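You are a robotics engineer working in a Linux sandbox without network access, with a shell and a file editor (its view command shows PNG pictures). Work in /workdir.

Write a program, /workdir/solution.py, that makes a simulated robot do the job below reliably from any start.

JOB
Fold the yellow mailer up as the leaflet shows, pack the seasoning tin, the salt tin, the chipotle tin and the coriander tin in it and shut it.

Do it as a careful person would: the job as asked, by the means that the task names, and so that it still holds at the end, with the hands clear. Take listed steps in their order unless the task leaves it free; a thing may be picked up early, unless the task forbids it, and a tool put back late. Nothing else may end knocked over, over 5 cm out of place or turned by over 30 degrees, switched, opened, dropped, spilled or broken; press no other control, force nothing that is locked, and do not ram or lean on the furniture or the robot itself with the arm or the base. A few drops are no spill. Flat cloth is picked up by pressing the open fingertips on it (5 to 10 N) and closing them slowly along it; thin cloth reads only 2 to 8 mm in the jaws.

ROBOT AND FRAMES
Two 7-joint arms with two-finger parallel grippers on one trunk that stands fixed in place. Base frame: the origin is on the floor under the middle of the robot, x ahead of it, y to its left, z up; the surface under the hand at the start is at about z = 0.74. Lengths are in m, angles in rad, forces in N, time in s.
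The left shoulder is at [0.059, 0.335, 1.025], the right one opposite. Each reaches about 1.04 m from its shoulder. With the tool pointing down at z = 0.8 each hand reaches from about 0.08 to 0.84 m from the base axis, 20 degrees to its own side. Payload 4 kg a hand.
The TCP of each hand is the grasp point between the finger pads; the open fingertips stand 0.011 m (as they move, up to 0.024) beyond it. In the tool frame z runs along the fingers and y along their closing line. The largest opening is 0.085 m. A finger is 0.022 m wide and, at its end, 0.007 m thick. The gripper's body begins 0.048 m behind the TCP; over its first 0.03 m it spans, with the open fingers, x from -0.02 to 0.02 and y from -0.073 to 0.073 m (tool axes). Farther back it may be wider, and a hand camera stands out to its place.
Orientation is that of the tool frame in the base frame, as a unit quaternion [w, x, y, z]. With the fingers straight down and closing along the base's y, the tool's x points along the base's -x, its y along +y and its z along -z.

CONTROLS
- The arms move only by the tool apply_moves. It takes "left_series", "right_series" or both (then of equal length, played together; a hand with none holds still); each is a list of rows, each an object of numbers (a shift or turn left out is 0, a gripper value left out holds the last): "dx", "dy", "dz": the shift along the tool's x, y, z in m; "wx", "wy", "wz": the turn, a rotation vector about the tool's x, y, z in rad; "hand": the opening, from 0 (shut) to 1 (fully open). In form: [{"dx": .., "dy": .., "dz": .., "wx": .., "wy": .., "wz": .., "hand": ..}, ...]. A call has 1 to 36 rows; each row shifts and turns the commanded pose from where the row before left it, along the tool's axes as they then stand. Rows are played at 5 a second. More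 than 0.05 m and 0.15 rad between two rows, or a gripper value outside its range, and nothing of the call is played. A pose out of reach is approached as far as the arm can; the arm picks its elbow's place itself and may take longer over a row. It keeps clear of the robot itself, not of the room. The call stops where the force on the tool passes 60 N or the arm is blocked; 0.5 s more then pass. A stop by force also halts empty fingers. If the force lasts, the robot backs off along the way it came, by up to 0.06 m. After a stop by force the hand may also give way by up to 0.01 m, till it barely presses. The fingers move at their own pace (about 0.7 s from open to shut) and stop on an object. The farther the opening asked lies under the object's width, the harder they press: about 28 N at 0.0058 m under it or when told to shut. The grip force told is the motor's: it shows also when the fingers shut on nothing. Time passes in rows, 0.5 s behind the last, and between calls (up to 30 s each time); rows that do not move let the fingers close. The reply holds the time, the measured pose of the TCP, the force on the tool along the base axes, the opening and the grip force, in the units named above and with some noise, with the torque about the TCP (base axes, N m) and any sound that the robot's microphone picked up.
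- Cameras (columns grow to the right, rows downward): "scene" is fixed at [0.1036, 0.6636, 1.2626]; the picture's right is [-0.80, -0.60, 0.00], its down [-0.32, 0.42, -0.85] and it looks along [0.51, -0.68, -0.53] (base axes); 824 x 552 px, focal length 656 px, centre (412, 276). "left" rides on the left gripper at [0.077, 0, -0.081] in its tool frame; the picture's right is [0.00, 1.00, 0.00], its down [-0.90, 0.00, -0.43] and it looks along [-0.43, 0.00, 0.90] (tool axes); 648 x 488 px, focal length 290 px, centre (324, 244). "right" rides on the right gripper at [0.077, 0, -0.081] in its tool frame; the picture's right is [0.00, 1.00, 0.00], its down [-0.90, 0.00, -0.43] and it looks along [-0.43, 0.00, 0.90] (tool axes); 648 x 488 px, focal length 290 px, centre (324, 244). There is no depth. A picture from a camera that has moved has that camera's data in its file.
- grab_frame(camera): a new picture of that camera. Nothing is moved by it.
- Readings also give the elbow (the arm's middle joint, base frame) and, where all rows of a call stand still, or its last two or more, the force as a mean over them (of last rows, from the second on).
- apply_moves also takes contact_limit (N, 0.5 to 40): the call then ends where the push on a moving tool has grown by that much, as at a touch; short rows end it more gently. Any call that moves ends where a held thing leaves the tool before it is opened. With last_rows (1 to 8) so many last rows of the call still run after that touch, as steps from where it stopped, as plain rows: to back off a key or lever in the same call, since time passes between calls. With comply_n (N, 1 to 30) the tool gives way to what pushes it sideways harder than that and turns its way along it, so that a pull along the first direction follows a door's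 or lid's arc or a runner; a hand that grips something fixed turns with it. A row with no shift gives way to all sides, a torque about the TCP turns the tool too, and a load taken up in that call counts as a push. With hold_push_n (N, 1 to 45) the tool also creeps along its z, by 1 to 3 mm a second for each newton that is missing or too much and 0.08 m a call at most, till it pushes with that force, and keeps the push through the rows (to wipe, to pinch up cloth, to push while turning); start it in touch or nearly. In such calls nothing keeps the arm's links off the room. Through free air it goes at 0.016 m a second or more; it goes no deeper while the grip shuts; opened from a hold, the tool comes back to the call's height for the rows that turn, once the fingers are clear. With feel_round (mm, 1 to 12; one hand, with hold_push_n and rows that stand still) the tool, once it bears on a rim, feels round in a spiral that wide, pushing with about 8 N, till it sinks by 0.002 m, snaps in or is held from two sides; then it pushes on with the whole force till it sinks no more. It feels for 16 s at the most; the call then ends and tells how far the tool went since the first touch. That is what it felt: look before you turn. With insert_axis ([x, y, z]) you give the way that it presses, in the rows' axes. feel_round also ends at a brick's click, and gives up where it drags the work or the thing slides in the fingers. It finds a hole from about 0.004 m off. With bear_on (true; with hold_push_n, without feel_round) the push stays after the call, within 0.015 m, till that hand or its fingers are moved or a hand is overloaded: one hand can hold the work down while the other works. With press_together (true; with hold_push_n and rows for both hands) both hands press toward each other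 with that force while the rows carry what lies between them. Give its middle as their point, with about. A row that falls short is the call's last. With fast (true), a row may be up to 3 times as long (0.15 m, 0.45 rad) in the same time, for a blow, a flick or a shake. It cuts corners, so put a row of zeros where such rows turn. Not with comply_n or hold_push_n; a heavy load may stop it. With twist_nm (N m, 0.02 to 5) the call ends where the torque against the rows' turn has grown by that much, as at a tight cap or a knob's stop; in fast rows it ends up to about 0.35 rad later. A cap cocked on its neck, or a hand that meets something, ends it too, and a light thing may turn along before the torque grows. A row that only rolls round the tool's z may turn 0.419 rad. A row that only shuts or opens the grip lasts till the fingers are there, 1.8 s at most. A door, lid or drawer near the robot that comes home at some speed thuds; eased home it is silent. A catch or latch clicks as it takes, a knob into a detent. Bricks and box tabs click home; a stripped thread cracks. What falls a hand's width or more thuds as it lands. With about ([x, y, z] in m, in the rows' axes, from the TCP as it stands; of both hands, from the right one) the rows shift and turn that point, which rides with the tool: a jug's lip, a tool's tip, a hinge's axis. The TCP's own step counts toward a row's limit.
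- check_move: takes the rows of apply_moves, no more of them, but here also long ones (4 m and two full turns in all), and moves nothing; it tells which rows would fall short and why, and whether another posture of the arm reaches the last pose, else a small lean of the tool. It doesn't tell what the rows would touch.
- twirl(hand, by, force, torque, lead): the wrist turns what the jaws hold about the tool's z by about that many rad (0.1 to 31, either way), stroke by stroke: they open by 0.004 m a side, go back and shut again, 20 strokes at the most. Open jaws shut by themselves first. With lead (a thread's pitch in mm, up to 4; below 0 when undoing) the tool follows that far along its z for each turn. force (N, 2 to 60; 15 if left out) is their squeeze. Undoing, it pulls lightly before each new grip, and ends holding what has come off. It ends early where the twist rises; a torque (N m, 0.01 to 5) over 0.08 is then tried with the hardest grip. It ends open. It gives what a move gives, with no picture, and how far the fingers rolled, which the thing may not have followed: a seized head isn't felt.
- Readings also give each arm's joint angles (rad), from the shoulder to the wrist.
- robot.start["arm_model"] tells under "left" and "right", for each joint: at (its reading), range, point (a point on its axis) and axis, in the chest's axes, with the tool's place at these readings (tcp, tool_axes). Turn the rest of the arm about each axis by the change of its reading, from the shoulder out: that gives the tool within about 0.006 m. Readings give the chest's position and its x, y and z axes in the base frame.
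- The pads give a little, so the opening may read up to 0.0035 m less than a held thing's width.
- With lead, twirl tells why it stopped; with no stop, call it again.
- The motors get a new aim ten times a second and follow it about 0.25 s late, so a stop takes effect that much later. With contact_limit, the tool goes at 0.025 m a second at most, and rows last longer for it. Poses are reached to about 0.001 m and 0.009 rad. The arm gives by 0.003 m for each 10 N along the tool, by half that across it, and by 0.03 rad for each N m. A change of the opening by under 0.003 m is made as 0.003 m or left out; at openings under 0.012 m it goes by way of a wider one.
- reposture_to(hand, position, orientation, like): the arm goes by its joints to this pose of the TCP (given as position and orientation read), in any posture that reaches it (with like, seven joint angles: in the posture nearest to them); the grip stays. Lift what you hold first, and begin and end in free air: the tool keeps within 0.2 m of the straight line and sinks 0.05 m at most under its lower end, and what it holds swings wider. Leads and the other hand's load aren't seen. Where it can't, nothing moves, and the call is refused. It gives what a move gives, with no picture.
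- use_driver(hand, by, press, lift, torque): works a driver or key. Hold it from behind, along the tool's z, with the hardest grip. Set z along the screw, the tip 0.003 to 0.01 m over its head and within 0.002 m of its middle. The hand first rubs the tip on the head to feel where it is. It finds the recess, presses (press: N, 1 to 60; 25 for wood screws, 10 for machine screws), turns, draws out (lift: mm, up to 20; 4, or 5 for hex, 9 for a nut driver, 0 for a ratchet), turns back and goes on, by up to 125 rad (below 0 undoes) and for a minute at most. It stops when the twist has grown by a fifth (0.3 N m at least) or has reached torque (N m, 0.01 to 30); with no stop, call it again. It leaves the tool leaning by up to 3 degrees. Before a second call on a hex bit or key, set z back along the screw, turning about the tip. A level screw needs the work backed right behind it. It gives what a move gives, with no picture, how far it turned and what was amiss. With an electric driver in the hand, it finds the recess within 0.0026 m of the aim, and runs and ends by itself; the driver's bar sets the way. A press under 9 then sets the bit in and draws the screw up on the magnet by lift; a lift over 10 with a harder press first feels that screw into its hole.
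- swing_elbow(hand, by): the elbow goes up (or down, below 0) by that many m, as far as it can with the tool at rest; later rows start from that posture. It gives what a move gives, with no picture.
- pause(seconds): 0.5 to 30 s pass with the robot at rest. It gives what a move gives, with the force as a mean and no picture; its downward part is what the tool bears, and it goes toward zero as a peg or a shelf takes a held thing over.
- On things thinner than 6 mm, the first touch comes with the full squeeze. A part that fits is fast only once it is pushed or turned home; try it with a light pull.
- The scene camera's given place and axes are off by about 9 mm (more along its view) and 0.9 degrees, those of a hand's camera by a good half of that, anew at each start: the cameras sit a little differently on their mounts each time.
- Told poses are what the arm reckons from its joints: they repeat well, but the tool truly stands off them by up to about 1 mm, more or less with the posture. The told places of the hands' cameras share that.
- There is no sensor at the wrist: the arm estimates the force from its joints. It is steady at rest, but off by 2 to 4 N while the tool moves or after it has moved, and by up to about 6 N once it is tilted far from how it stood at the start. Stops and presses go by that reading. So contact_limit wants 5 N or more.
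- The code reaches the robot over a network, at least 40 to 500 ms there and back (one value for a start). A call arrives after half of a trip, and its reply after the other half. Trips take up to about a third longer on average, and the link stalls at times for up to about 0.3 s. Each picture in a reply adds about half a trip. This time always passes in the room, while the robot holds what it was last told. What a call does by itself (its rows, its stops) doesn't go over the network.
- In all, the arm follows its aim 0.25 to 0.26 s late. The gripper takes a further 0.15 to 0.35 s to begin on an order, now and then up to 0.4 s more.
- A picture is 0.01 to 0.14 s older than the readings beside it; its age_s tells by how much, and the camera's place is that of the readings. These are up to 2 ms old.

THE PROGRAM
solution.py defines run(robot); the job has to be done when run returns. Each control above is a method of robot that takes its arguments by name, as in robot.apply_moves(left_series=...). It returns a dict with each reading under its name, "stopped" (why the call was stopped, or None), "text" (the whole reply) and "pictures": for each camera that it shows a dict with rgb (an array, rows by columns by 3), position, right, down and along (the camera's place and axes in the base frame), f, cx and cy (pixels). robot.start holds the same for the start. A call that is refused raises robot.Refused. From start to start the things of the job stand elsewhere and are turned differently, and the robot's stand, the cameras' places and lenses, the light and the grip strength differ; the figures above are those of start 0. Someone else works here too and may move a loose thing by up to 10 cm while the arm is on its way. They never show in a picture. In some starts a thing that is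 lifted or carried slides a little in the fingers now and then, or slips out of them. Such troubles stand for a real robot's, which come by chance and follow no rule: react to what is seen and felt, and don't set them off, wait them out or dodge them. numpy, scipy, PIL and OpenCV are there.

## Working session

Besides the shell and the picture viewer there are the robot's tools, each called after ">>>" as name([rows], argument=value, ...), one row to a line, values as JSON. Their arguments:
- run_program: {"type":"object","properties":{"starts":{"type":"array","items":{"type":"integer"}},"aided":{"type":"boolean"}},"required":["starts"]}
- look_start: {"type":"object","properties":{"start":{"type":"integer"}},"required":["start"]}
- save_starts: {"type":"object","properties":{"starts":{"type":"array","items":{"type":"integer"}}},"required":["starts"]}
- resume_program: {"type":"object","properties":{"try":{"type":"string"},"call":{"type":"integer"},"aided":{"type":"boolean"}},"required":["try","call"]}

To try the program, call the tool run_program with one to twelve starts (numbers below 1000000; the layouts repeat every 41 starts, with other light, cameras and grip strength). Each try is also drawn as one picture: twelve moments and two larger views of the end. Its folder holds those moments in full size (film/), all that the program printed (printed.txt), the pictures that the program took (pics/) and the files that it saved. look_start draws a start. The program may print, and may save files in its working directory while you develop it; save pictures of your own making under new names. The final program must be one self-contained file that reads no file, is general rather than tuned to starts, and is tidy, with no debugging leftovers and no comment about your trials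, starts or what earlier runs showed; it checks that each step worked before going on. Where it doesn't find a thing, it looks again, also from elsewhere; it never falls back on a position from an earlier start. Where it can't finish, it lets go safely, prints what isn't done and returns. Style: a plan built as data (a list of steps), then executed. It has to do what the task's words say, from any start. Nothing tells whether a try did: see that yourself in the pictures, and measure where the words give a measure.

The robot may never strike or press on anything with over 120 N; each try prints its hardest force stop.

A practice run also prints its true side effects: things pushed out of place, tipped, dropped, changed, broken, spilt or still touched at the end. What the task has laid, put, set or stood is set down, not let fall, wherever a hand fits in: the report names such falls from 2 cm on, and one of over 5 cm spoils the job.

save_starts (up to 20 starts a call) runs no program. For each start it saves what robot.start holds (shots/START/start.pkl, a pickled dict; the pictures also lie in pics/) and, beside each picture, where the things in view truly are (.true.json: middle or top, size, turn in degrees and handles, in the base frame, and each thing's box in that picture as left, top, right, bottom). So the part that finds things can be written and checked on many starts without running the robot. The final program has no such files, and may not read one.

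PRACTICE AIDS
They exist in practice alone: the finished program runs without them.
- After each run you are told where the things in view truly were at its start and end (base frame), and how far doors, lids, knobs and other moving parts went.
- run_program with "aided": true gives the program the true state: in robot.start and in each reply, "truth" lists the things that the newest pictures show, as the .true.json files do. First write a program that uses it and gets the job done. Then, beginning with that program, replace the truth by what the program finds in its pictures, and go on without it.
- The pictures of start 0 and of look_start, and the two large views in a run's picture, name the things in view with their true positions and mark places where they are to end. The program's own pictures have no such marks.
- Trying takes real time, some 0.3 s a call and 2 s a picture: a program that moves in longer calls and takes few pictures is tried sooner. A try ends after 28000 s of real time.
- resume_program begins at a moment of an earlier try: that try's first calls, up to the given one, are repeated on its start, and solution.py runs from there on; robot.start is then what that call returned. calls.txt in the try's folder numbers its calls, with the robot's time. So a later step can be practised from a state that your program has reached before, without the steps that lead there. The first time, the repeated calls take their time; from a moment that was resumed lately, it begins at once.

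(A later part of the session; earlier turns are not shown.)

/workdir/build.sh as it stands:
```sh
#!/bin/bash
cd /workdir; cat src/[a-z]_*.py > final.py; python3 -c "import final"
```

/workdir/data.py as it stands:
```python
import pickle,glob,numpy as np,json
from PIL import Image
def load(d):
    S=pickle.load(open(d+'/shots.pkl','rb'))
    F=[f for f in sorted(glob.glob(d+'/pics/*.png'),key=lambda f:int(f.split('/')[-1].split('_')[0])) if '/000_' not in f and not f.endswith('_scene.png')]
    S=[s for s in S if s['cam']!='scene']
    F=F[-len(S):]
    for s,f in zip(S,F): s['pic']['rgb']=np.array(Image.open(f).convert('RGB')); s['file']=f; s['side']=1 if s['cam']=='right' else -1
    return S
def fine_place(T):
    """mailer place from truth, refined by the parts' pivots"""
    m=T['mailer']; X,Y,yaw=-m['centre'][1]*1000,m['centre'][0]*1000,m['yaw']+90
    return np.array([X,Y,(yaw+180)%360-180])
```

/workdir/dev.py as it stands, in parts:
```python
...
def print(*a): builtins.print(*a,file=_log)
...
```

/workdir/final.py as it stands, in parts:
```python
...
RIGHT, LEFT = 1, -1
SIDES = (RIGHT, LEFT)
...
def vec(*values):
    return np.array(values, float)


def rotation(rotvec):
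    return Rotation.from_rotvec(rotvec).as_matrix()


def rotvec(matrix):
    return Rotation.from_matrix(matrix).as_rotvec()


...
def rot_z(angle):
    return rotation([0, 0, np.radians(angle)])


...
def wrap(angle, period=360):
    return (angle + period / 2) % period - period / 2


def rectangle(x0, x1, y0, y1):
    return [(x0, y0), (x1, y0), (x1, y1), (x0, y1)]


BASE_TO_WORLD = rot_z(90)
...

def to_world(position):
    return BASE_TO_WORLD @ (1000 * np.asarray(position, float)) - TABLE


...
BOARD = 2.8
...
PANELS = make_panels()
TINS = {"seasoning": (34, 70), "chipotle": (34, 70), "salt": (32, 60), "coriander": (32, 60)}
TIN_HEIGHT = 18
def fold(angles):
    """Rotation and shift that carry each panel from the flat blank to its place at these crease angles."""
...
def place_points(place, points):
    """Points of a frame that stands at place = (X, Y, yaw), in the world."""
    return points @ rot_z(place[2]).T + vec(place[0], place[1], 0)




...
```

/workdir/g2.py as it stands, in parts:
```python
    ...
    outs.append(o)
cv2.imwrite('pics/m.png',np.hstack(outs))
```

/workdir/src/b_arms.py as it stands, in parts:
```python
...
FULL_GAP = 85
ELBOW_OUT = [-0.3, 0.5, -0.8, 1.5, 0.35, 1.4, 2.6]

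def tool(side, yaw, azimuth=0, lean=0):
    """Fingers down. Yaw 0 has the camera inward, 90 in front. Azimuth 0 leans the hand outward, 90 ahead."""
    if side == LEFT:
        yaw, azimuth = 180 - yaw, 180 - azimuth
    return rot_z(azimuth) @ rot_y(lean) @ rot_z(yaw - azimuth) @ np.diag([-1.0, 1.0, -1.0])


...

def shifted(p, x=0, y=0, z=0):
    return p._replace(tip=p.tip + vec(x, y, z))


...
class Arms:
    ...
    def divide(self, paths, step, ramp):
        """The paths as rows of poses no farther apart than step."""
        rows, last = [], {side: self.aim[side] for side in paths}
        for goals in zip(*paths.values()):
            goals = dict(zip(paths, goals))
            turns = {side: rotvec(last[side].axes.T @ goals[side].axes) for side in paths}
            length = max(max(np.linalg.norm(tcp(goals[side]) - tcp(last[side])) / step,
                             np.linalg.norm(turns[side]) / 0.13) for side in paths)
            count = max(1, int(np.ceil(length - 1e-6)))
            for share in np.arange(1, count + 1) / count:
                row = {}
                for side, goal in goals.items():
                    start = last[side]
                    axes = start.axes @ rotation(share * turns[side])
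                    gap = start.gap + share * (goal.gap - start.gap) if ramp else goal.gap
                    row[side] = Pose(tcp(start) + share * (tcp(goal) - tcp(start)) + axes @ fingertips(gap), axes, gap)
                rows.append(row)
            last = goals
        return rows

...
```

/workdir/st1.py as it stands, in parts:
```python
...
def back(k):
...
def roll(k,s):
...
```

```bash
cd /workdir && cat > src/c_eyes.py <<'E'


# ---------------------------------------------------------------- pictures

def disc(radius):
    return cv2.getStructuringElement(cv2.MORPH_ELLIPSE, (2 * radius + 1, 2 * radius + 1))


def wood_colour(rgb):
    pixels = rgb[::4, ::4].reshape(-1, 3) + 1.0
    blue_share = pixels[:, 2] / pixels[:, 0]
    return np.median(pixels[(blue_share > 0.42) & (blue_share < 0.8) & (pixels[:, 0] > 70)], axis=0)


class Shot:
    """A hand camera's picture, sorted by colour relative to the table's."""

    def __init__(self, picture, side, wood, mount_error):
        self.side = side
        self.told_place = to_world(picture["position"])
        self.told_axes = BASE_TO_WORLD @ np.column_stack([picture[axis] for axis in ("right", "down", "along")])
        self.focal, self.centre = picture["f"], vec(picture["cx"], picture["cy"]) - 0.5
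        self.mount(mount_error)
        rgb = cv2.GaussianBlur(picture["rgb"].astype(np.float32), (0, 0), 0.7) / wood.astype(np.float32)
        red, green, blue = np.moveaxis(rgb + 0.02, 2, 0)
        warm, cool = np.log(red / green), np.log(blue / green)
        plain = (abs(warm) < 0.12) & (cool > -0.33) & (cool < 0.12) & (green > 0.4)
        exposure = np.median(green[plain]) if plain.mean() > 0.03 else 1.0
        light = green / exposure
        self.yellow = ((green - blue) / exposure).astype(np.float32)
        self.wood = plain & (light > 0.45)
        self.board = (cool < -0.7) & (warm > -0.15) & (warm < 0.45) & (light > 0.15)
        dark = (light < 0.33) & ~self.board
        self.hidden = cv2.dilate(cv2.morphologyEx(dark.astype(np.uint8), cv2.MORPH_OPEN, disc(5)), disc(3))
        self.label = (cool > 0.08) & (abs(warm) < 0.3) & (light > 0.6)
        self.lids = {"seasoning": (warm > 0.8) & (red > 0.25 * exposure),
                     "salt": (warm < -0.4) & (cool < -0.3) & (light > 0.2),
                     "coriander": (warm < -0.4) & (cool > 0.35) & (light > 0.15),
                     "chipotle": (warm > 0.2) & (warm < 0.8) & (cool < -0.25) & (light > 0.12) & (light < 0.65)}

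    def mount(self, error):
        self.place = self.told_place + self.told_axes @ error[:3]
        self.axes = self.told_axes @ rotation(np.radians(error[3:]))

    def project(self, points):
        local = (points - self.place) @ self.axes
        return self.centre + self.focal * local[..., :2] / np.maximum(local[..., 2:], 1e-3)

    def rays(self, pixels):
        return np.column_stack([(pixels - self.centre) / self.focal, np.ones(len(pixels))]) @ self.axes.T

    @staticmethod
    def read(image, pixels, outside=0):
        """The image's values at a two-dimensional array of pixel places."""
        pixels = np.clip(pixels, -100, 5000).astype(np.float32)
        return cv2.remap(image.astype(np.float32), pixels, None, cv2.INTER_LINEAR, borderValue=outside)


def grid(xs, ys, height):
    x, y = np.meshgrid(xs, ys)
    return np.dstack([x, y, np.full(x.shape, float(height))])


def overlay(shots, points, *layers):
    """Each layer of the pictures at a grid of points, averaged over the pictures in which a point shows."""
    sums, count = [0] * len(layers), 0
    for shot in shots:
        pixels = shot.project(points)
        shown = 1 - shot.read(shot.hidden, pixels, outside=1)
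        count = count + shown
        sums = [total + shown * shot.read(layer(shot), pixels) for total, layer in zip(sums, layers)]
    return [total / np.maximum(count, 1) for total in sums]


# ---------------------------------------------------------------- finding the mailer

Rim = namedtuple("Rim", "panel point outward")
PANEL_NAMES = list(PANELS)


def panel_edges(name):
    """Each edge of a panel: its ends, its outward normal, and whether it is cut rather than creased."""
    outline = PANELS[name].outline
    creases = [(vec(*p.hinge), vec(*p.outward)) for key, p in PANELS.items() if p.parent and name in (key, p.parent)]
    for start, end in zip(outline, np.roll(outline, -1, axis=0)):
        normal = vec(end[1] - start[1], start[0] - end[0]) / np.linalg.norm(end - start)
        creased = any(abs((start - at) @ out) + abs((end - at) @ out) < 1 for at, out in creases)
        along_ears = name in ("front", "back") and normal[1] == 0
        yield start, end, normal, not (creased or along_ears)


def make_rim(spacing=5):
    samples = []
    for index, name in enumerate(PANELS):
        for start, end, normal, _ in panel_edges(name):
            count = max(1, int(np.linalg.norm(end - start) / spacing))
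            samples += [(index, start + (end - start) * (i + 0.5) / count, normal) for i in range(count)]
    return Rim(*map(np.array, zip(*samples)))


def make_slabs():
    """Each panel as planes (normal, offset) that bound it, and which of these are cut edges."""
    slabs = []
    for name in PANELS:
        planes = [(0, 0, 1, BOARD, False), (0, 0, -1, 0, False)]
        planes += [(*normal, 0, normal @ start, cut) for start, _, normal, cut in panel_edges(name)]
        planes = np.array(planes, float)
        slabs.append((planes[:, :3], planes[:, 3], planes[:, 4] > 0))
    return slabs


RIM, SLABS = make_rim(), make_slabs()


def world_frames(place, angles):
    turn = rot_z(place[2])
    frames = fold(angles)
    axes = np.array([turn @ frames[name][0] for name in PANELS])
    return axes, place_points(place, np.array([frames[name][1] for name in PANELS]))


def cast(frames, origin, rays):
    """For each ray the panel whose yellow it meets first, or -1 for a cut edge or nothing."""
    nearest, met = np.full(len(rays), np.inf), np.full(len(rays), -1)
    for index, (axes, shift, (normals, offsets, cut)) in enumerate(zip(*frames, SLABS)):
        rate = rays @ (axes @ normals.T) + 1e-12
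        reach = (offsets - normals @ (axes.T @ (origin - shift))) / rate
        entries = np.where(rate < 0, reach, -np.inf)
        entry = entries.max(axis=1)
        hit = (entry < np.where(rate > 0, reach, np.inf).min(axis=1)) & (entry > 0) & (entry < nearest)
        nearest[hit] = entry[hit]
        met[hit] = np.where(cut[entries[hit].argmax(axis=1)], -1, index)
    return met


def carry(frames, panel, points):
    return np.einsum("nij,nj->ni", frames[0][panel], points) + frames[1][panel]


Match = namedtuple("Match", "panel point normal pixel found")


def match_rim(shot, frames, window, chosen=slice(None)):
    """Where the yellow should end in a picture, and the nearest places within a window where it does."""
    panel, point, outward = (column[chosen] for column in RIM)
    facing = np.einsum("ni,ni->n", frames[0][:, :, 2], shot.place - frames[1]) > BOARD / 2
    point = np.column_stack([point, BOARD * facing[panel]])
    flat = np.zeros((len(panel), 1))
    pixel, beyond, along = (shot.project(carry(frames, panel, point + step)) for step in (
        0, np.hstack([outward, flat]), np.hstack([-outward[:, 1:], outward[:, :1], flat])))
    normal = (along - pixel)[:, ::-1] * (1, -1)
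    normal *= np.sign(np.einsum("ni,ni->n", normal, beyond - pixel))[:, None]
    normal /= np.linalg.norm(normal, axis=1, keepdims=True) + 1e-9
    keep = shot.read(shot.hidden, pixel[None], outside=1)[0] < 0.5
    keep &= ((pixel > 8) & (pixel < 2 * shot.centre - 8)).all(axis=1)
    keep[keep] = cast(frames, shot.place, shot.rays((pixel - 2.5 * normal)[keep])) == panel[keep]
    keep[keep] = cast(frames, shot.place, shot.rays((pixel + 1.2 * normal)[keep])) < 0
    panel, point, normal, pixel = panel[keep], point[keep], normal[keep], pixel[keep]
    if not len(panel):
        return Match(panel, point, normal, pixel, np.zeros(0, bool))
    offsets = np.arange(-window - 2, window + 2.01, 0.5)
    profile = shot.read(shot.yellow, pixel[:, None] + offsets[:, None] * normal[:, None])
    drop = profile[:, :-4] - profile[:, 4:]
    offsets = offsets[2:-2]
    peaks = (drop[:, 1:-1] >= drop[:, :-2]) & (drop[:, 1:-1] >= drop[:, 2:])
    peaks &= (drop[:, 1:-1] > 0.22 * profile[:, 1:-5]) & (drop[:, 1:-1] > 0.05) & (profile[:, 1:-5] > 0.14)
    best = 1 + (peaks * np.sqrt(abs(drop[:, 1:-1])) * np.exp(-(offsets[1:-1] / window) ** 2)).argmax(axis=1)
    before, peak, after = (drop[np.arange(len(best)), best + i] for i in (-1, 0, 1))
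    offset = offsets[best] + np.clip(0.25 * (after - before) / (2 * peak - before - after + 1e-9), -0.5, 0.5)
    return Match(panel, point, normal, pixel + offset[:, None] * normal, peaks.any(axis=1))


def search_place(shots, angles, xs, ys, yaws):
    """The place on a grid at which the mailer covers the most yellow and the least bare table."""
    middles = np.array([panel.outline.mean(axis=0) for panel in PANELS.values()])
    panel = RIM.panel[::7]
    inset = 0.85 * RIM.point[::7] + 0.15 * middles[panel]
    points = carry(world_frames((0, 0, 0), angles), panel, np.column_stack([inset, np.full(len(panel), BOARD)]))
    places = grid(xs, ys, 0).reshape(-1, 1, 3)
    weights = [shot.board.astype(np.float32) - shot.wood for shot in shots]
    scores = np.array([sum(shot.read(weight, shot.project(places + points @ rot_z(yaw).T)).sum(axis=1)
                           for shot, weight in zip(shots, weights)) for yaw in yaws])
    turn, spot_index = np.unravel_index(scores.argmax(), scores.shape)
    return vec(*places[spot_index, 0, :2], yaws[turn])


def span(middle, reach, step):
    return middle + np.arange(-reach, reach + step / 2, step)


def find_place(shots, angles, around, reach, turn):
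    for distance, step, angle, angle_step in ((reach, 20, turn, 10), (25, 5, 10, 2.5)):
        around = search_place(shots, angles, span(around[0], distance, step), span(around[1], distance, step),
                              span(around[2], angle, angle_step))
    return around


def fit_mailer(shots, place, angles, free=(), windows=(8, 4, 2.5), errors=None):
    """Refines the place and the free creases on the yellow's edges; also the cameras' mounts, if given."""
    def unpack(x):
        if errors is not None:
            for side, error in zip(SIDES, x[-12:].reshape(2, 6)):
                errors[side] = error
            for shot in shots:
                shot.mount(errors[shot.side])
        return x[:3], {**angles, **dict(zip(free, x[3:]))}

    def misfit(x, matches):
        frames = world_frames(*unpack(x))
        gaps = [np.einsum("ni,ni->n", shot.project(carry(frames, m.panel, m.point)) - m.pixel, m.normal)[m.found]
                for shot, m in zip(shots, matches)]
        return np.concatenate(gaps + [(x - first) / leeway])

    first = vec(*place, *(angles.get(name, 0) for name in free))
    leeway = vec(30, 30, 10, *[12] * len(free))
    if errors is not None:
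        first = np.concatenate([first, errors[RIGHT], errors[LEFT]])
        leeway = np.concatenate([leeway, 2 * [10, 10, 10, 2, 2, 2]])
    x = first
    for window in windows:
        frames = world_frames(*unpack(x))
        matches = [match_rim(shot, frames, window) for shot in shots]
        x = least_squares(misfit, x, args=(matches,), loss="cauchy", f_scale=window / 4, max_nfev=12, xtol=1e-5).x
    return unpack(x)


def agreement(shots, place, angles, chosen=slice(None), window=2.0):
    """How many of the expected edge points are found in the pictures, and how many are expected."""
    frames = world_frames(place, angles)
    found = np.concatenate([match_rim(shot, frames, window, chosen).found for shot in shots])
    return found.sum(), len(found)


def carried_by(name):
    names = [name]
    for other, panel in PANELS.items():
        if panel.parent in names:
            names.append(other)
    return np.isin(RIM.panel, [PANEL_NAMES.index(other) for other in names])


def scan_crease(shots, place, angles, name, low, high):
    """The angle of a crease at which its panels' edges are best borne out."""
    def merit(angle):
        found, expected = agreement(shots, place, {**angles, name: angle}, chosen, 3.0)
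        return found - 0.4 * expected - 0.02 * abs(angle - angles.get(name, 0))
    chosen = carried_by(name)
    return max(np.arange(low, high + 1, 2.5 if name in ("back", "lid") else 5), key=merit)


# ---------------------------------------------------------------- finding the tins and the free table

Tin = namedtuple("Tin", "place score")


def tin_pattern(name, yaw, cell):
    """What a tin's top looks like: coloured ends round a white label, and neither outside."""
    width, length = TINS[name]
    steps = span(0, cell * round(48 / cell), cell)
    across, along = np.moveaxis(abs(grid(steps, steps, 0) @ rot_z(yaw))[..., :2], 2, 0)
    inside = lambda w, l: np.clip(np.minimum(w / 2 - across, l / 2 - along) / cell + 0.5, 0, 1)
    top, label = inside(width, length), inside(width - 5, 0.6 * length)
    ends, ring = top - label, inside(width + 12, length + 12) - top
    ends, label, ring = (area / area.sum() for area in (ends, label, ring))
    return np.float32(ends - 0.5 * ring - 0.7 * label), np.float32(label - 0.5 * ring - 0.7 * ends)


def search_tin(shots, name, xs, ys, yaws, height):
    colour, white = overlay(shots, grid(xs, ys, height), lambda shot: shot.lids[name], lambda shot: shot.label)
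    best = Tin(None, -1)
    for yaw in yaws:
        responses = [cv2.filter2D(np.float32(layer), -1, pattern, borderType=cv2.BORDER_CONSTANT)
                     for layer, pattern in zip((colour, white), tin_pattern(name, yaw, xs[1] - xs[0]))]
        scores = np.sqrt(np.maximum(responses[0], 0) * np.maximum(responses[1], 0))
        row, column = np.unravel_index(scores.argmax(), scores.shape)
        if scores[row, column] > best.score:
            best = Tin(vec(xs[column], ys[row], yaw), scores[row, column])
    return best


def find_tin(shots, name, around, reach, height=TIN_HEIGHT):
    """The place of a tin whose top is at this height, or None."""
    x, y, yaw = search_tin(shots, name, span(around[0], reach + 45, 3), span(around[1], reach + 45, 3),
                           span(0, 90, 12), height).place
    tin = search_tin(shots, name, span(x, 55, 1), span(y, 55, 1), span(yaw, 10, 1.25), height)
    return tin.place if tin.score > 0.33 else None
E
./build.sh; cat > t1.py <<'E'
from data import *
from final import *
import time,sys
np.set_printoptions(precision=1,suppress=True,linewidth=200)
for d in sorted(glob.glob('runs/052_*')):
    S=load(d); T={}
    for s in S: T.update(s['truth'])
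    wood={sd:wood_colour([s for s in S if s['side']==sd][0]['pic']['rgb']) for sd in SIDES}
    err={sd:np.zeros(6) for sd in SIDES}
    t=time.time(); shots=[Shot(s['pic'],s['side'],wood[s['side']],err[s['side']]) for s in S]; t1=time.time()
    p=find_place(shots[:2]+shots[6:8],{},(0,470,0),320,180); t2=time.time()
    p2,_=fit_mailer(shots[:12],p,{},windows=(14,8,4,2.5,2.5),errors=err); t3=time.time()
    print(d[-7:],fine_place(T),p,p2,agreement(shots[:12],p2,{},window=1.0),err[1],err[-1],np.array([t1-t,t2-t1,t3-t2]))
    for s in shots: s.mount(err[s.side])
    print('   last views',fit_mailer(shots[12:13],p2,{})[0]-p2,fit_mailer(shots[13:],p2,{})[0]-p2)
    out=[]
    for n in TINS:
        c=T[n+' tin']; tr=vec(-c['centre'][1]*1000,c['centre'][0]*1000,c['yaw']+90)
        x,y,yaw=search_tin(shots[:12],n,span(0,650,3),span(500,420,3),span(0,90,12),18).place
        tin=search_tin(shots[:12],n,span(x,55,1),span(y,55,1),span(yaw,10,1.25),18); e=tin.place-tr; e[2]=wrap(e[2],180)
        out.append(f'{n} {e} {tin.score:.2f}')
    print('  ',*out,round(time.time()-t3,1))
E
python3 t1.py
```

```text
_start1 [128. 418.  18.] [135. 420.  20.] [128.  417.6  18.2] (np.int64(1823), 2026) [ -0.2   0.4 -16.8   0.    0.2   0.6] [1.9 2.8 2.4 0.5 0.  0.3] [0.2 1.7 0.5]
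   last views [ 0.7 -0.6 -0. ] [-0.   0.5 -0. ]
   seasoning [ 0.  -1.  -0.8] 0.70 chipotle [ 0.   0.  -0.8] 0.64 salt [0. 0. 0.] 0.75 coriander [-1. -1. -1.] 0.63 1.5
start16 [  7. 431. 127.] [ 10.  435.  127.5] [  6.9 431.6 126.9] (np.int64(2140), 2318) [ -1.6  -0.3 -12.5   0.2  -0.    0.2] [ 0.2  2.8  5.  -0.2 -0.1  0.1] [0.2 1.2 0.6]
   last views [ 0.5 -0.4 -0.1] [-0.   0.4  0.1]
   seasoning [ 0.   1.  -0.2] 0.74 chipotle [442. 656. -38.] 0.41 salt [0. 0. 0.] 0.73 coriander [-1.  -1.   0.8] 0.71 1.6
start28 [ 142.  443. -133.] [ 145.   445.  -132.5] [ 142.2  442.  -133.3] (np.int64(1803), 2070) [-5.2 -2.3  0.7 -0.4 -0.1  0.4] [-0.2 -5.3 -2.9  0.5  0.5 -0.4] [0.1 1.2 0.4]
   last views [ 0.2 -0.5  0. ] [-1.4  0.4 -0.1]
   seasoning [ 0.   1.  -0.8] 0.64 chipotle [ 1.   0.  -0.2] 0.63 salt [1. 0. 0.] 0.64 coriander [-1. -1.  0.] 0.56 1.4
_start4 [-76. 323. -11.] [-85.  325.  -12.5] [-76.9 323.2 -10.5] (np.int64(1914), 2199) [ 3.4 -0.1  7.1 -0.  -0.1 -0.1] [ 6.2 -1.3 -1.3  0.2  0.3  0. ] [0.1 1.3 0.6]
   last views [-0.7  0.  -0.1] [-0.2 -0.8 -0. ]
   seasoning [-1.   1.  -0.5] 0.68 chipotle [425.  575.  -33.5] 0.41 salt [-2.   0.   0.8] 0.74 coriander [ 0.   0.  -0.8] 0.68 1.7
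_start8 [  83.  535. -154.] [  85.  540. -155.] [  82.7  534.6 -153.6] (np.int64(1927), 2224) [-6.8 -1.4  0.3  0.3  0.1  0.6] [ 6.8 -1.7  3.2  0.3  0.4  0.4] [0.2 1.4 0.6]
   last views [ 0.4 -0.2 -0.1] [-0.4  0.1 -0.1]
   seasoning [ 0.   0.  -0.5] 0.62 chipotle [-1.   0.  -0.5] 0.65 salt [0.  0.  0.2] 0.71 coriander [-1.  -1.   0.8] 0.57 1.5
```

```bash
cd /workdir && cat > t2.py <<'E'
from data import *
from final import *
import time,sys,final
np.set_printoptions(precision=2,suppress=True,linewidth=200)
tiles=[]
for d in sorted(glob.glob('runs/052_*')):
    S=load(d); T={}
    for s in S: T.update(s['truth'])
    wood={sd:wood_colour([s for s in S if s['side']==sd][0]['pic']['rgb']) for sd in SIDES}
    err={sd:np.zeros(6) for sd in SIDES}
    shots=[Shot(s['pic'],s['side'],wood[s['side']],err[s['side']]) for s in S]
    p2,_=fit_mailer(shots,fine_place(T),{},windows=(14,8,4,2.5,2.5),errors=err)
    fr=world_frames(p2,{}); M=[match_rim(s,fr,2.5) for s in shots]
    def res(x,use):
        x=x*use; out=[]; fr=world_frames(p2+x[:3],{})
        for s,m in zip(shots,M):
            k=x[3:12] if s.side>0 else x[12:21]
            s.mount(err[s.side]+k[:6]); u=(s.project(carry(fr,m.panel,m.point))-s.centre)/s.focal
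            u=u*(1+k[6]/100+k[7]/100*(u*u).sum(1,keepdims=True))
            out.append((((u*s.focal+s.centre-m.pixel)*m.normal).sum(1)+k[8])[m.found])
        return np.r_[np.concatenate(out),x/30]
    for u in ([0,0,0],[1,0,0],[1,1,0],[1,1,1]):
        use=np.r_[[1]*9,u,[1]*6,u]; r=least_squares(res,np.zeros(21),args=(use,),loss='cauchy',f_scale=.6)
        print(d[-7:],u,round(np.median(abs(r.fun)),3),r.x[:3],(err[1]+r.x[3:9])[2].round(1),r.x[9:12],(err[-1]+r.x[12:18])[2].round(1),r.x[18:])
    for s in shots: s.mount(err[s.side])
    row=[]
    for n in TINS:
        c=T[n+' tin']; G=grid(span(0,48,.5),span(0,48,.5),18)@rot_z(c['yaw']+90).T+vec(-c['centre'][1]*1000,c['centre'][0]*1000,0)
        a,b=overlay(shots[:12],G,lambda s:s.lids[n],lambda s:s.label); row.append(np.dstack([a,b,b])*255)
    tiles.append(np.vstack(row))
Image.fromarray(np.hstack(tiles).astype('uint8')).save('pics/m.png')
E
python3 t2.py
```

```text
_start1 [0, 0, 0] 0.354 [-0.01  0.   -0.  ] -16.2 [ 3.06 -2.14  1.74] 2.1 [0. 0. 0.]
_start1 [1, 0, 0] 0.337 [-0.13  0.09 -0.01] -13.8 [-0.69 26.73 -6.74] 2.2 [0.02 0.   0.  ]
_start1 [1, 1, 0] 0.338 [-0.06  0.09  0.  ] -14.3 [-0.66  0.29 10.35] 2.2 [-0.11  0.14  0.  ]
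_start1 [1, 1, 1] 0.325 [ 0.36 -0.02  0.01] -15.3 [-0.09  0.23 -0.35] 2.0 [-0.23  0.2   0.1 ]
start16 [0, 0, 0] 0.322 [-0.   -0.01  0.  ] -12.4 [ 2.71 -1.2  -2.34] 5.0 [0. 0. 0.]
start16 [1, 0, 0] 0.319 [ 0.01 -0.02  0.  ] -13.5 [0.26 1.51 2.06] 5.1 [-0.03  0.    0.  ]
start16 [1, 1, 0] 0.32 [-0.01 -0.08 -0.02] -14.0 [0.26 0.18 5.87] 5.0 [-0.06  0.11  0.  ]
start16 [1, 1, 1] 0.317 [ 0.12 -0.08 -0.02] -14.0 [ 0.32  0.17 -0.06] 5.3 [-0.17  0.09  0.07]
start28 [0, 0, 0] 0.373 [ 0.   -0.01  0.  ] 0.9 [-2.11  3.61  4.39] -3.4 [0. 0. 0.]
start28 [1, 0, 0] 0.376 [-0.07 -0.    0.01] 3.0 [ -0.57 -53.38  10.64] -6.2 [0.67 0.   0.  ]
start28 [1, 1, 0] 0.359 [-0.03 -0.11  0.05] 3.3 [-0.51 -0.36  4.48] -7.2 [0.44 0.55 0.  ]
start28 [1, 1, 1] 0.337 [ 0.22 -0.08  0.06] 3.7 [-0.24 -0.46 -0.4 ] -7.0 [0.28 0.61 0.  ]
_start4 [0, 0, 0] 0.375 [-0.  0.  0.] 7.3 [-1.11 -0.54  3.34] -1.1 [0. 0. 0.]
_start4 [1, 0, 0] 0.384 [0.11 0.09 0.01] 9.0 [ -0.42 170.54 906.  ] 1.5 [-0.71  0.    0.  ]
_start4 [1, 1, 0] 0.389 [ 0.06  0.05 -0.01] 8.6 [  -0.44    0.17 1090.65] 1.5 [-0.68 -0.08  0.  ]
_start4 [1, 1, 1] 0.374 [0.02 0.08 0.01] 9.1 [-0.5   0.02  0.22] 1.5 [-0.68 -0.08  0.02]
_start8 [0, 0, 0] 0.333 [ 0. -0. -0.] 0.4 [-5.12  4.71  0.45] 3.3 [0. 0. 0.]
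_start8 [1, 0, 0] 0.337 [-0.04 -0.02  0.  ] 3.6 [  -0.82  355.21 -291.65] 3.0 [0.07 0.   0.  ]
_start8 [1, 1, 0] 0.338 [ 0.02 -0.02 -0.  ] 3.8 [  -0.74   -0.19 -402.71] 3.9 [-0.49  0.43  0.  ]
_start8 [1, 1, 1] 0.328 [ 0.22 -0.06 -0.01] 3.9 [-0.68 -0.14 -0.14] 4.0 [-0.57  0.44  0.08]
```

View /workdir/pics/m.png

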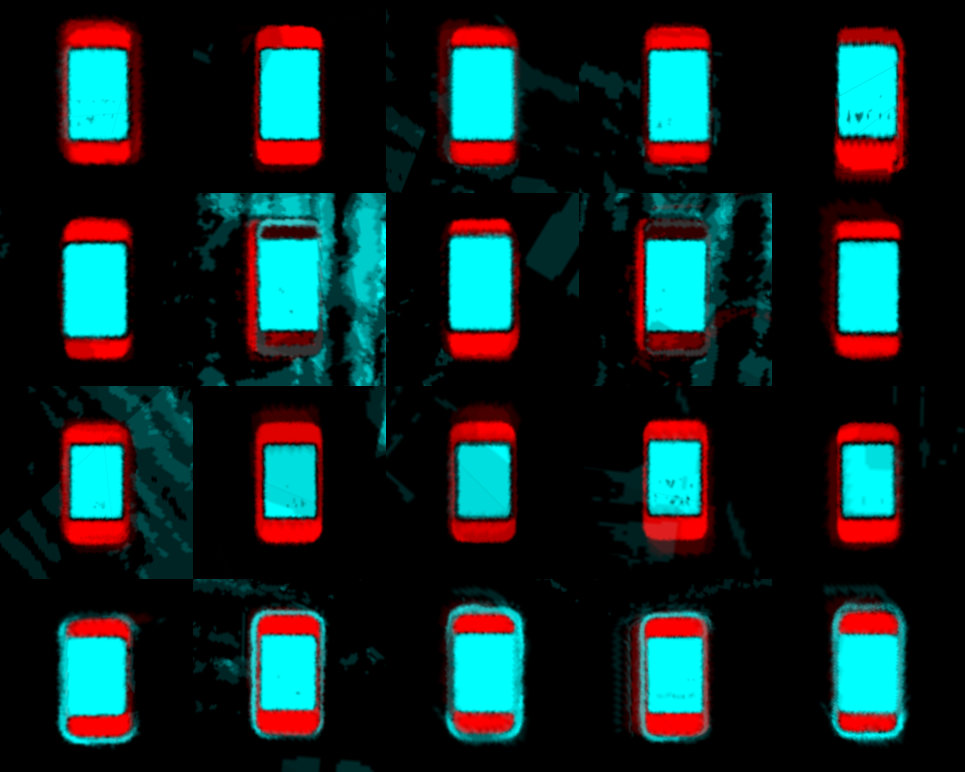

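```bash
cd /workdir && cat > t2.py <<'E'
from data import *
from final import *
np.set_printoptions(precision=2,suppress=True,linewidth=200)
tiles=[]
for d in sorted(glob.glob('runs/052_*')):
    S=load(d); T={}
    for s in S: T.update(s['truth'])
    wood={sd:wood_colour([s for s in S if s['side']==sd][0]['pic']['rgb']) for sd in SIDES}
    err={sd:np.zeros(6) for sd in SIDES}
    shots=[Shot(s['pic'],s['side'],wood[s['side']],err[s['side']]) for s in S]
    p2,_=fit_mailer(shots,fine_place(T),{},windows=(14,8,4,2.5,2.5),errors=err)
    row=[]; c=T['chipotle tin']; out=[]
    for s,sh in zip(S,shots):
        if s['side']<0: continue
        G=grid(span(0,48,1),span(0,48,1),18)@rot_z(c['yaw']+90).T+vec(-c['centre'][1]*1000,c['centre'][0]*1000,0)
        im=sh.read(s['pic']['rgb'],sh.project(G)); row.append(im)
        if im[48,48].sum()>100:
            f=lambda a:np.median(a.reshape(-1,3),0)/wood[1]+.02
            cap,lab,tab=f(np.r_[im[16:22,40:57],im[75:81,40:57]]),f(im[30:66,38:59]),f(np.c_[im[:,:15],im[:,-15:]].reshape(-1,3))
            out.append('%.2f,%.2f,%.2f|%.2f,%.2f'%(np.log(cap[0]/cap[1]),np.log(cap[2]/cap[1]),cap[1]/tab[1],np.log(lab[2]/lab[1]),lab[1]/tab[1]))
    print(d[-7:],*out)
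    tiles.append(np.hstack(row))
Image.fromarray(np.vstack(tiles).astype('uint8')).resize((97*7*3//2,97*5*3//2)).save('pics/m.png')
E
python3 t2.py
```

```text
_start1 0.35,-0.93,0.41|0.21,1.41 0.34,-0.68,0.42|0.21,1.38 0.34,-0.83,0.42|0.20,1.40 0.33,-0.71,0.41|0.20,1.34 0.32,-0.59,0.41|0.21,1.36 0.34,-0.83,0.42|0.21,1.42 0.35,-1.05,0.22|0.20,1.43
start16 0.31,-0.48,0.43|0.21,1.40 0.23,-0.17,0.48|0.22,1.40 0.22,-0.13,0.50|0.22,1.44 0.18,0.03,0.51|0.22,1.37 0.21,-0.09,0.49|0.22,1.38
start28 0.33,-0.66,0.41|0.20,1.38 0.32,-0.51,0.41|0.20,1.34 0.32,-0.55,0.42|0.20,1.37 0.31,-0.50,0.42|0.19,1.33 0.31,-0.44,0.41|0.20,1.33 0.32,-0.53,0.42|0.20,1.36
_start4 0.31,-0.52,0.45|0.20,1.31 0.24,-0.23,0.49|0.21,1.27 0.13,-0.10,0.44|0.21,1.34 0.18,-0.04,0.53|0.23,1.22 0.22,-0.15,0.50|0.21,1.26 0.27,-0.30,0.50|0.20,1.35
_start8 0.32,-0.61,0.46|0.16,1.35 0.31,-0.49,0.45|0.16,1.28 0.33,-0.59,0.45|0.16,1.29 0.31,-0.45,0.47|0.16,1.30 0.29,-0.38,0.47|0.17,1.28 0.32,-0.54,0.45|0.17,1.29 0.33,-0.71,0.45|0.16,1.30
```

View /workdir/pics/m.png

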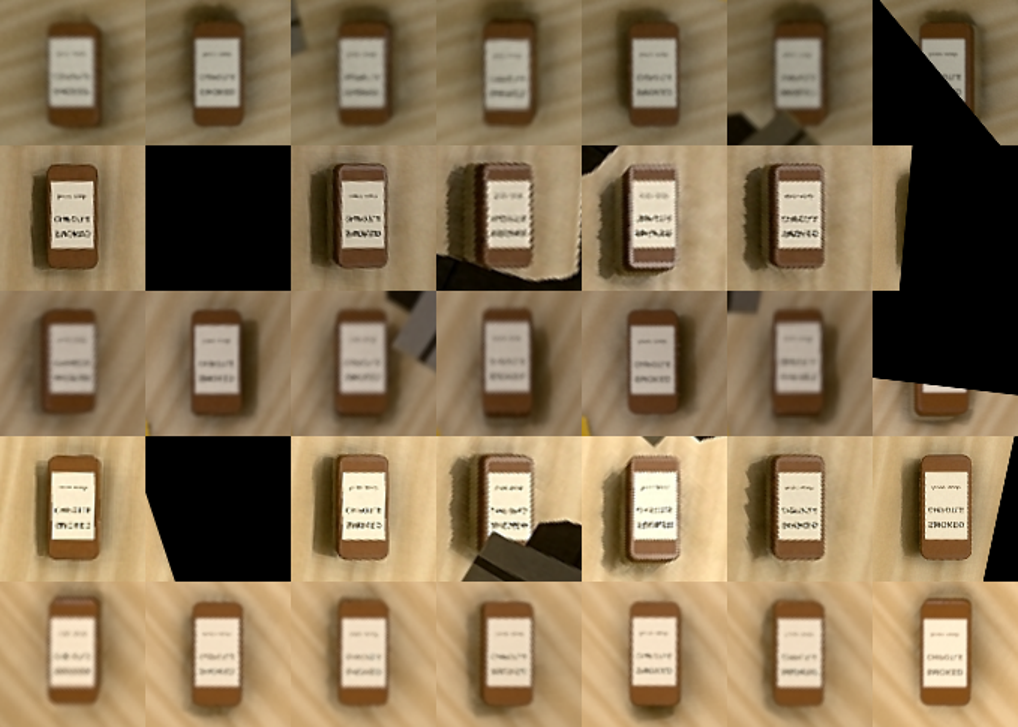

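```bash
cd /workdir && python3 - <<'E'
import re
p='src/c_eyes.py'; s=open(p).read()
s=s.replace('self.label = (cool > 0.08) & (abs(warm) < 0.3) & (light > 0.6)','self.label = (cool > 0.08) & (abs(warm) < 0.3) & (light > 0.85)')
s=s.replace('(warm > 0.2) & (warm < 0.8) & (cool < -0.25) & (light > 0.12) & (light < 0.65)','(warm > 0.12) & (warm < 0.7) & (light > 0.12) & (light < 0.72)')
s=s.replace('inside(width - 5, 0.6 * length)','inside(width - 4, 0.65 * length)')
s=s.replace('''    keep &= ((pixel > 8) & (pixel < 2 * shot.centre - 8)).all(axis=1)
''','''    keep &= ((pixel > 8) & (pixel < 2 * shot.centre - 8)).all(axis=1)
    keep &= (carry(frames, panel, point) - shot.place) @ shot.axes[:, 2] > 110
''')
s=s.replace("    return found.sum(), len(found)","    return int(found.sum()), len(found)")
s+='''

class TableMap:
    """The free table top as a raster, with its front edge and the foot of whatever stands at the back."""
    CELL = 5
    XS, YS = span(0, 700, CELL), span(550, 500, CELL)

    def __init__(self, shots, covered):
        wood, = overlay(shots, grid(self.XS, self.YS, 0), lambda shot: shot.wood)
        free = np.uint8(wood > 0.45) | cv2.dilate(covered, disc(3))
        free = cv2.morphologyEx(cv2.morphologyEx(free, cv2.MORPH_CLOSE, disc(2)), cv2.MORPH_OPEN, disc(4))
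        _, labels, stats, _ = cv2.connectedComponentsWithStats(free)
        self.free = np.uint8(labels == 1 + stats[1:, cv2.CC_STAT_AREA].argmax())
        self.edge = np.median(self.YS[self.free[:, abs(self.XS) < 450].argmax(axis=0)])
        blocked = (self.free == 0) & (self.YS[:, None] > self.edge + 300)
        self.back = self.YS[blocked[:, abs(self.XS) < 150].any(axis=1)].min(initial=self.YS[-1])
        self.to_blocked = self.distances(np.uint8(blocked))
        self.to_rim = self.distances(1 - self.free)

    @classmethod
    def distances(cls, mask):
        return cls.CELL * cv2.distanceTransform(1 - mask, cv2.DIST_L2, 5)

    @classmethod
    def cells(cls, points):
        cells = np.round((np.asarray(points)[..., :2] - (cls.XS[0], cls.YS[0])) / cls.CELL).astype(np.int32)
        return np.clip(cells, 0, (len(cls.XS) - 1, len(cls.YS) - 1)).astype(np.int32)

    @classmethod
    def value(cls, raster, points):
        cells = cls.cells(points)
        return raster[cells[..., 1], cells[..., 0]]

    @classmethod
    def cover(cls, polygons):
        mask = np.zeros((len(cls.YS), len(cls.XS)), np.uint8)
        for polygon in polygons:
            cv2.fillConvexPoly(mask, cls.cells(polygon), 1)
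        return mask


def lay(place, outline):
    return place_points(place, np.column_stack([outline, np.zeros(len(outline))]))[:, :2]


def blank_outlines(place):
    return [lay(place, panel.outline) for panel in PANELS.values()]


def tin_outline(name, place, margin=0):
    x, y = vec(*TINS[name]) / 2 + margin
    return lay(place, rectangle(-x, x, -y, y))
'''
open(p,'w').write(s)

p='src/b_arms.py'; s=open(p).read()
s=s.replace('''ELBOW_OUT =''','''DOWN = np.diag([-1.0, 1.0, -1.0])
ELBOW_OUT =''')
s=s.replace('rot_z(yaw - azimuth) @ np.diag([-1.0, 1.0, -1.0])','rot_z(yaw - azimuth) @ DOWN')
s=s.replace('''def shifted(''','''def attitude(side, axes):
    """The tool's lean (a rotation vector) and its yaw, counted within the wrist's range, in radians."""
    _, _, z, w = Rotation.from_matrix(axes @ DOWN).as_quat()
    middle = -50 if side == RIGHT else 230
    yaw = middle + wrap(np.degrees(2 * np.arctan2(z, w)) - middle)
    return vec(*rotvec(axes @ DOWN @ rot_z(-yaw))[:2], np.radians(yaw))


def shifted(''')
s=s.replace('''            turns = {side: rotvec(last[side].axes.T @ goals[side].axes) for side in paths}
''','''            turns = {side: attitude(side, goals[side].axes) - attitude(side, last[side].axes) for side in paths}
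''')
s=s.replace('''                    axes = start.axes @ rotation(share * turns[side])
''','''                    *lean, yaw = attitude(side, start.axes) + share * turns[side]
                    axes = rotation([*lean, 0]) @ rotation([0, 0, yaw]) @ DOWN
''')
s=s.replace("np.linalg.norm(turns[side]) / 0.13)","np.linalg.norm(turns[side]) / 0.12)")
open(p,'w').write(s)
E
./build.sh; cat > t2.py <<'E'
from data import *
from final import *
np.set_printoptions(precision=1,suppress=True,linewidth=200)
tiles=[]
for d in sorted(glob.glob('runs/052_*')):
    S=load(d); T={}
    for s in S: T.update(s['truth'])
    wood={sd:wood_colour([s for s in S if s['side']==sd][0]['pic']['rgb']) for sd in SIDES}
    err={sd:np.zeros(6) for sd in SIDES}
    shots=[Shot(s['pic'],s['side'],wood[s['side']],err[s['side']]) for s in S]
    p2,_=fit_mailer(shots,fine_place(T),{},windows=(14,8,4,2.5,2.5),errors=err)
    shots=shots[:8]+shots[12:]
    out=[];pol=blank_outlines(p2)
    for n in TINS:
        c=T[n+' tin']; tr=vec(-c['centre'][1]*1000,c['centre'][0]*1000,c['yaw']+90)
        x,y,yaw=search_tin(shots,n,span(0,650,3),span(500,420,3),span(0,90,12),18).place
        tin=search_tin(shots,n,span(x,55,1),span(y,55,1),span(yaw,10,1.25),18); e=tin.place-tr; e[2]=wrap(e[2],180)
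        out.append(f'{n} {e} {tin.score:.2f}'); pol.append(tin_outline(n,tin.place,10))
    m=TableMap(shots,TableMap.cover(pol)); print(*out,m.edge,m.back)
    w,=overlay(shots,grid(m.XS,m.YS,0),lambda s:s.wood)
    tiles.append(np.vstack([w[::-1]*255,m.free[::-1]*200-TableMap.cover(pol)[::-1]*80.]))
Image.fromarray(np.hstack(tiles).astype('uint8')).save('pics/m.png')
P=[]
for i in range(30):
    T={}
    for f in glob.glob(f'shots/{i}/pics/*.true.json'): T.update({t['name']:t for t in json.load(open(f))['things']})
    P+=[(-t['centre'][1]*1000,t['centre'][0]*1000,i) for n,t in T.items() if n.endswith(' tin')]
P=np.array(P); print(len(P),P.min(0),P.max(0),np.sort(abs(P[:,0]))[:6]); r=np.hypot(abs(P[:,0])-335,P[:,1]-59); print(np.c_[P,r][np.argsort(r)[[0,1,2,-6,-5,-4,-3,-2,-1]]])
E
python3 t2.py
```

```text
seasoning [ 0.  -1.  -0.8] 0.71 chipotle [ 0.   0.  -0.8] 0.77 salt [0. 0. 0.] 0.71 coriander [ 0. -1. -1.] 0.73 235.0 745.0
seasoning [ 0.   1.  -0.2] 0.75 chipotle [-2.  1.  0.] 0.70 salt [1. 0. 0.] 0.67 coriander [-1.  -1.   0.8] 0.75 185.0 640.0
seasoning [0.  1.  0.5] 0.69 chipotle [ 2.  -2.  -0.2] 0.69 salt [0. 0. 0.] 0.63 coriander [ 0. -2.  0.] 0.70 275.0 765.0
seasoning [-1.   1.  -0.5] 0.71 chipotle [-2.  0.  0.] 0.71 salt [-2.   0.  -0.5] 0.67 coriander [ 0.   0.  -0.8] 0.73 185.0 600.0
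seasoning [-1.   1.   0.8] 0.57 chipotle [-1.   0.   0.8] 0.78 salt [0.  1.  0.2] 0.67 coriander [-1.  -1.  -0.5] 0.66 310.0 830.0
120 [-393.  249.    0.] [474. 814.  29.] [  1.  20.  76.  95. 117. 122.]
[[ 268.   250.    24.   202.4]
 [ 219.   249.    16.   222.6]
 [-283.   293.    24.   239.7]
 [-222.   697.    12.   647.9]
 [-343.   709.    29.   650. ]
 [ 379.   717.    22.   659.5]
 [  -1.   665.    27.   691.9]
 [ 225.   764.    20.   713.5]
 [-284.   814.     8.   756.7]]
```

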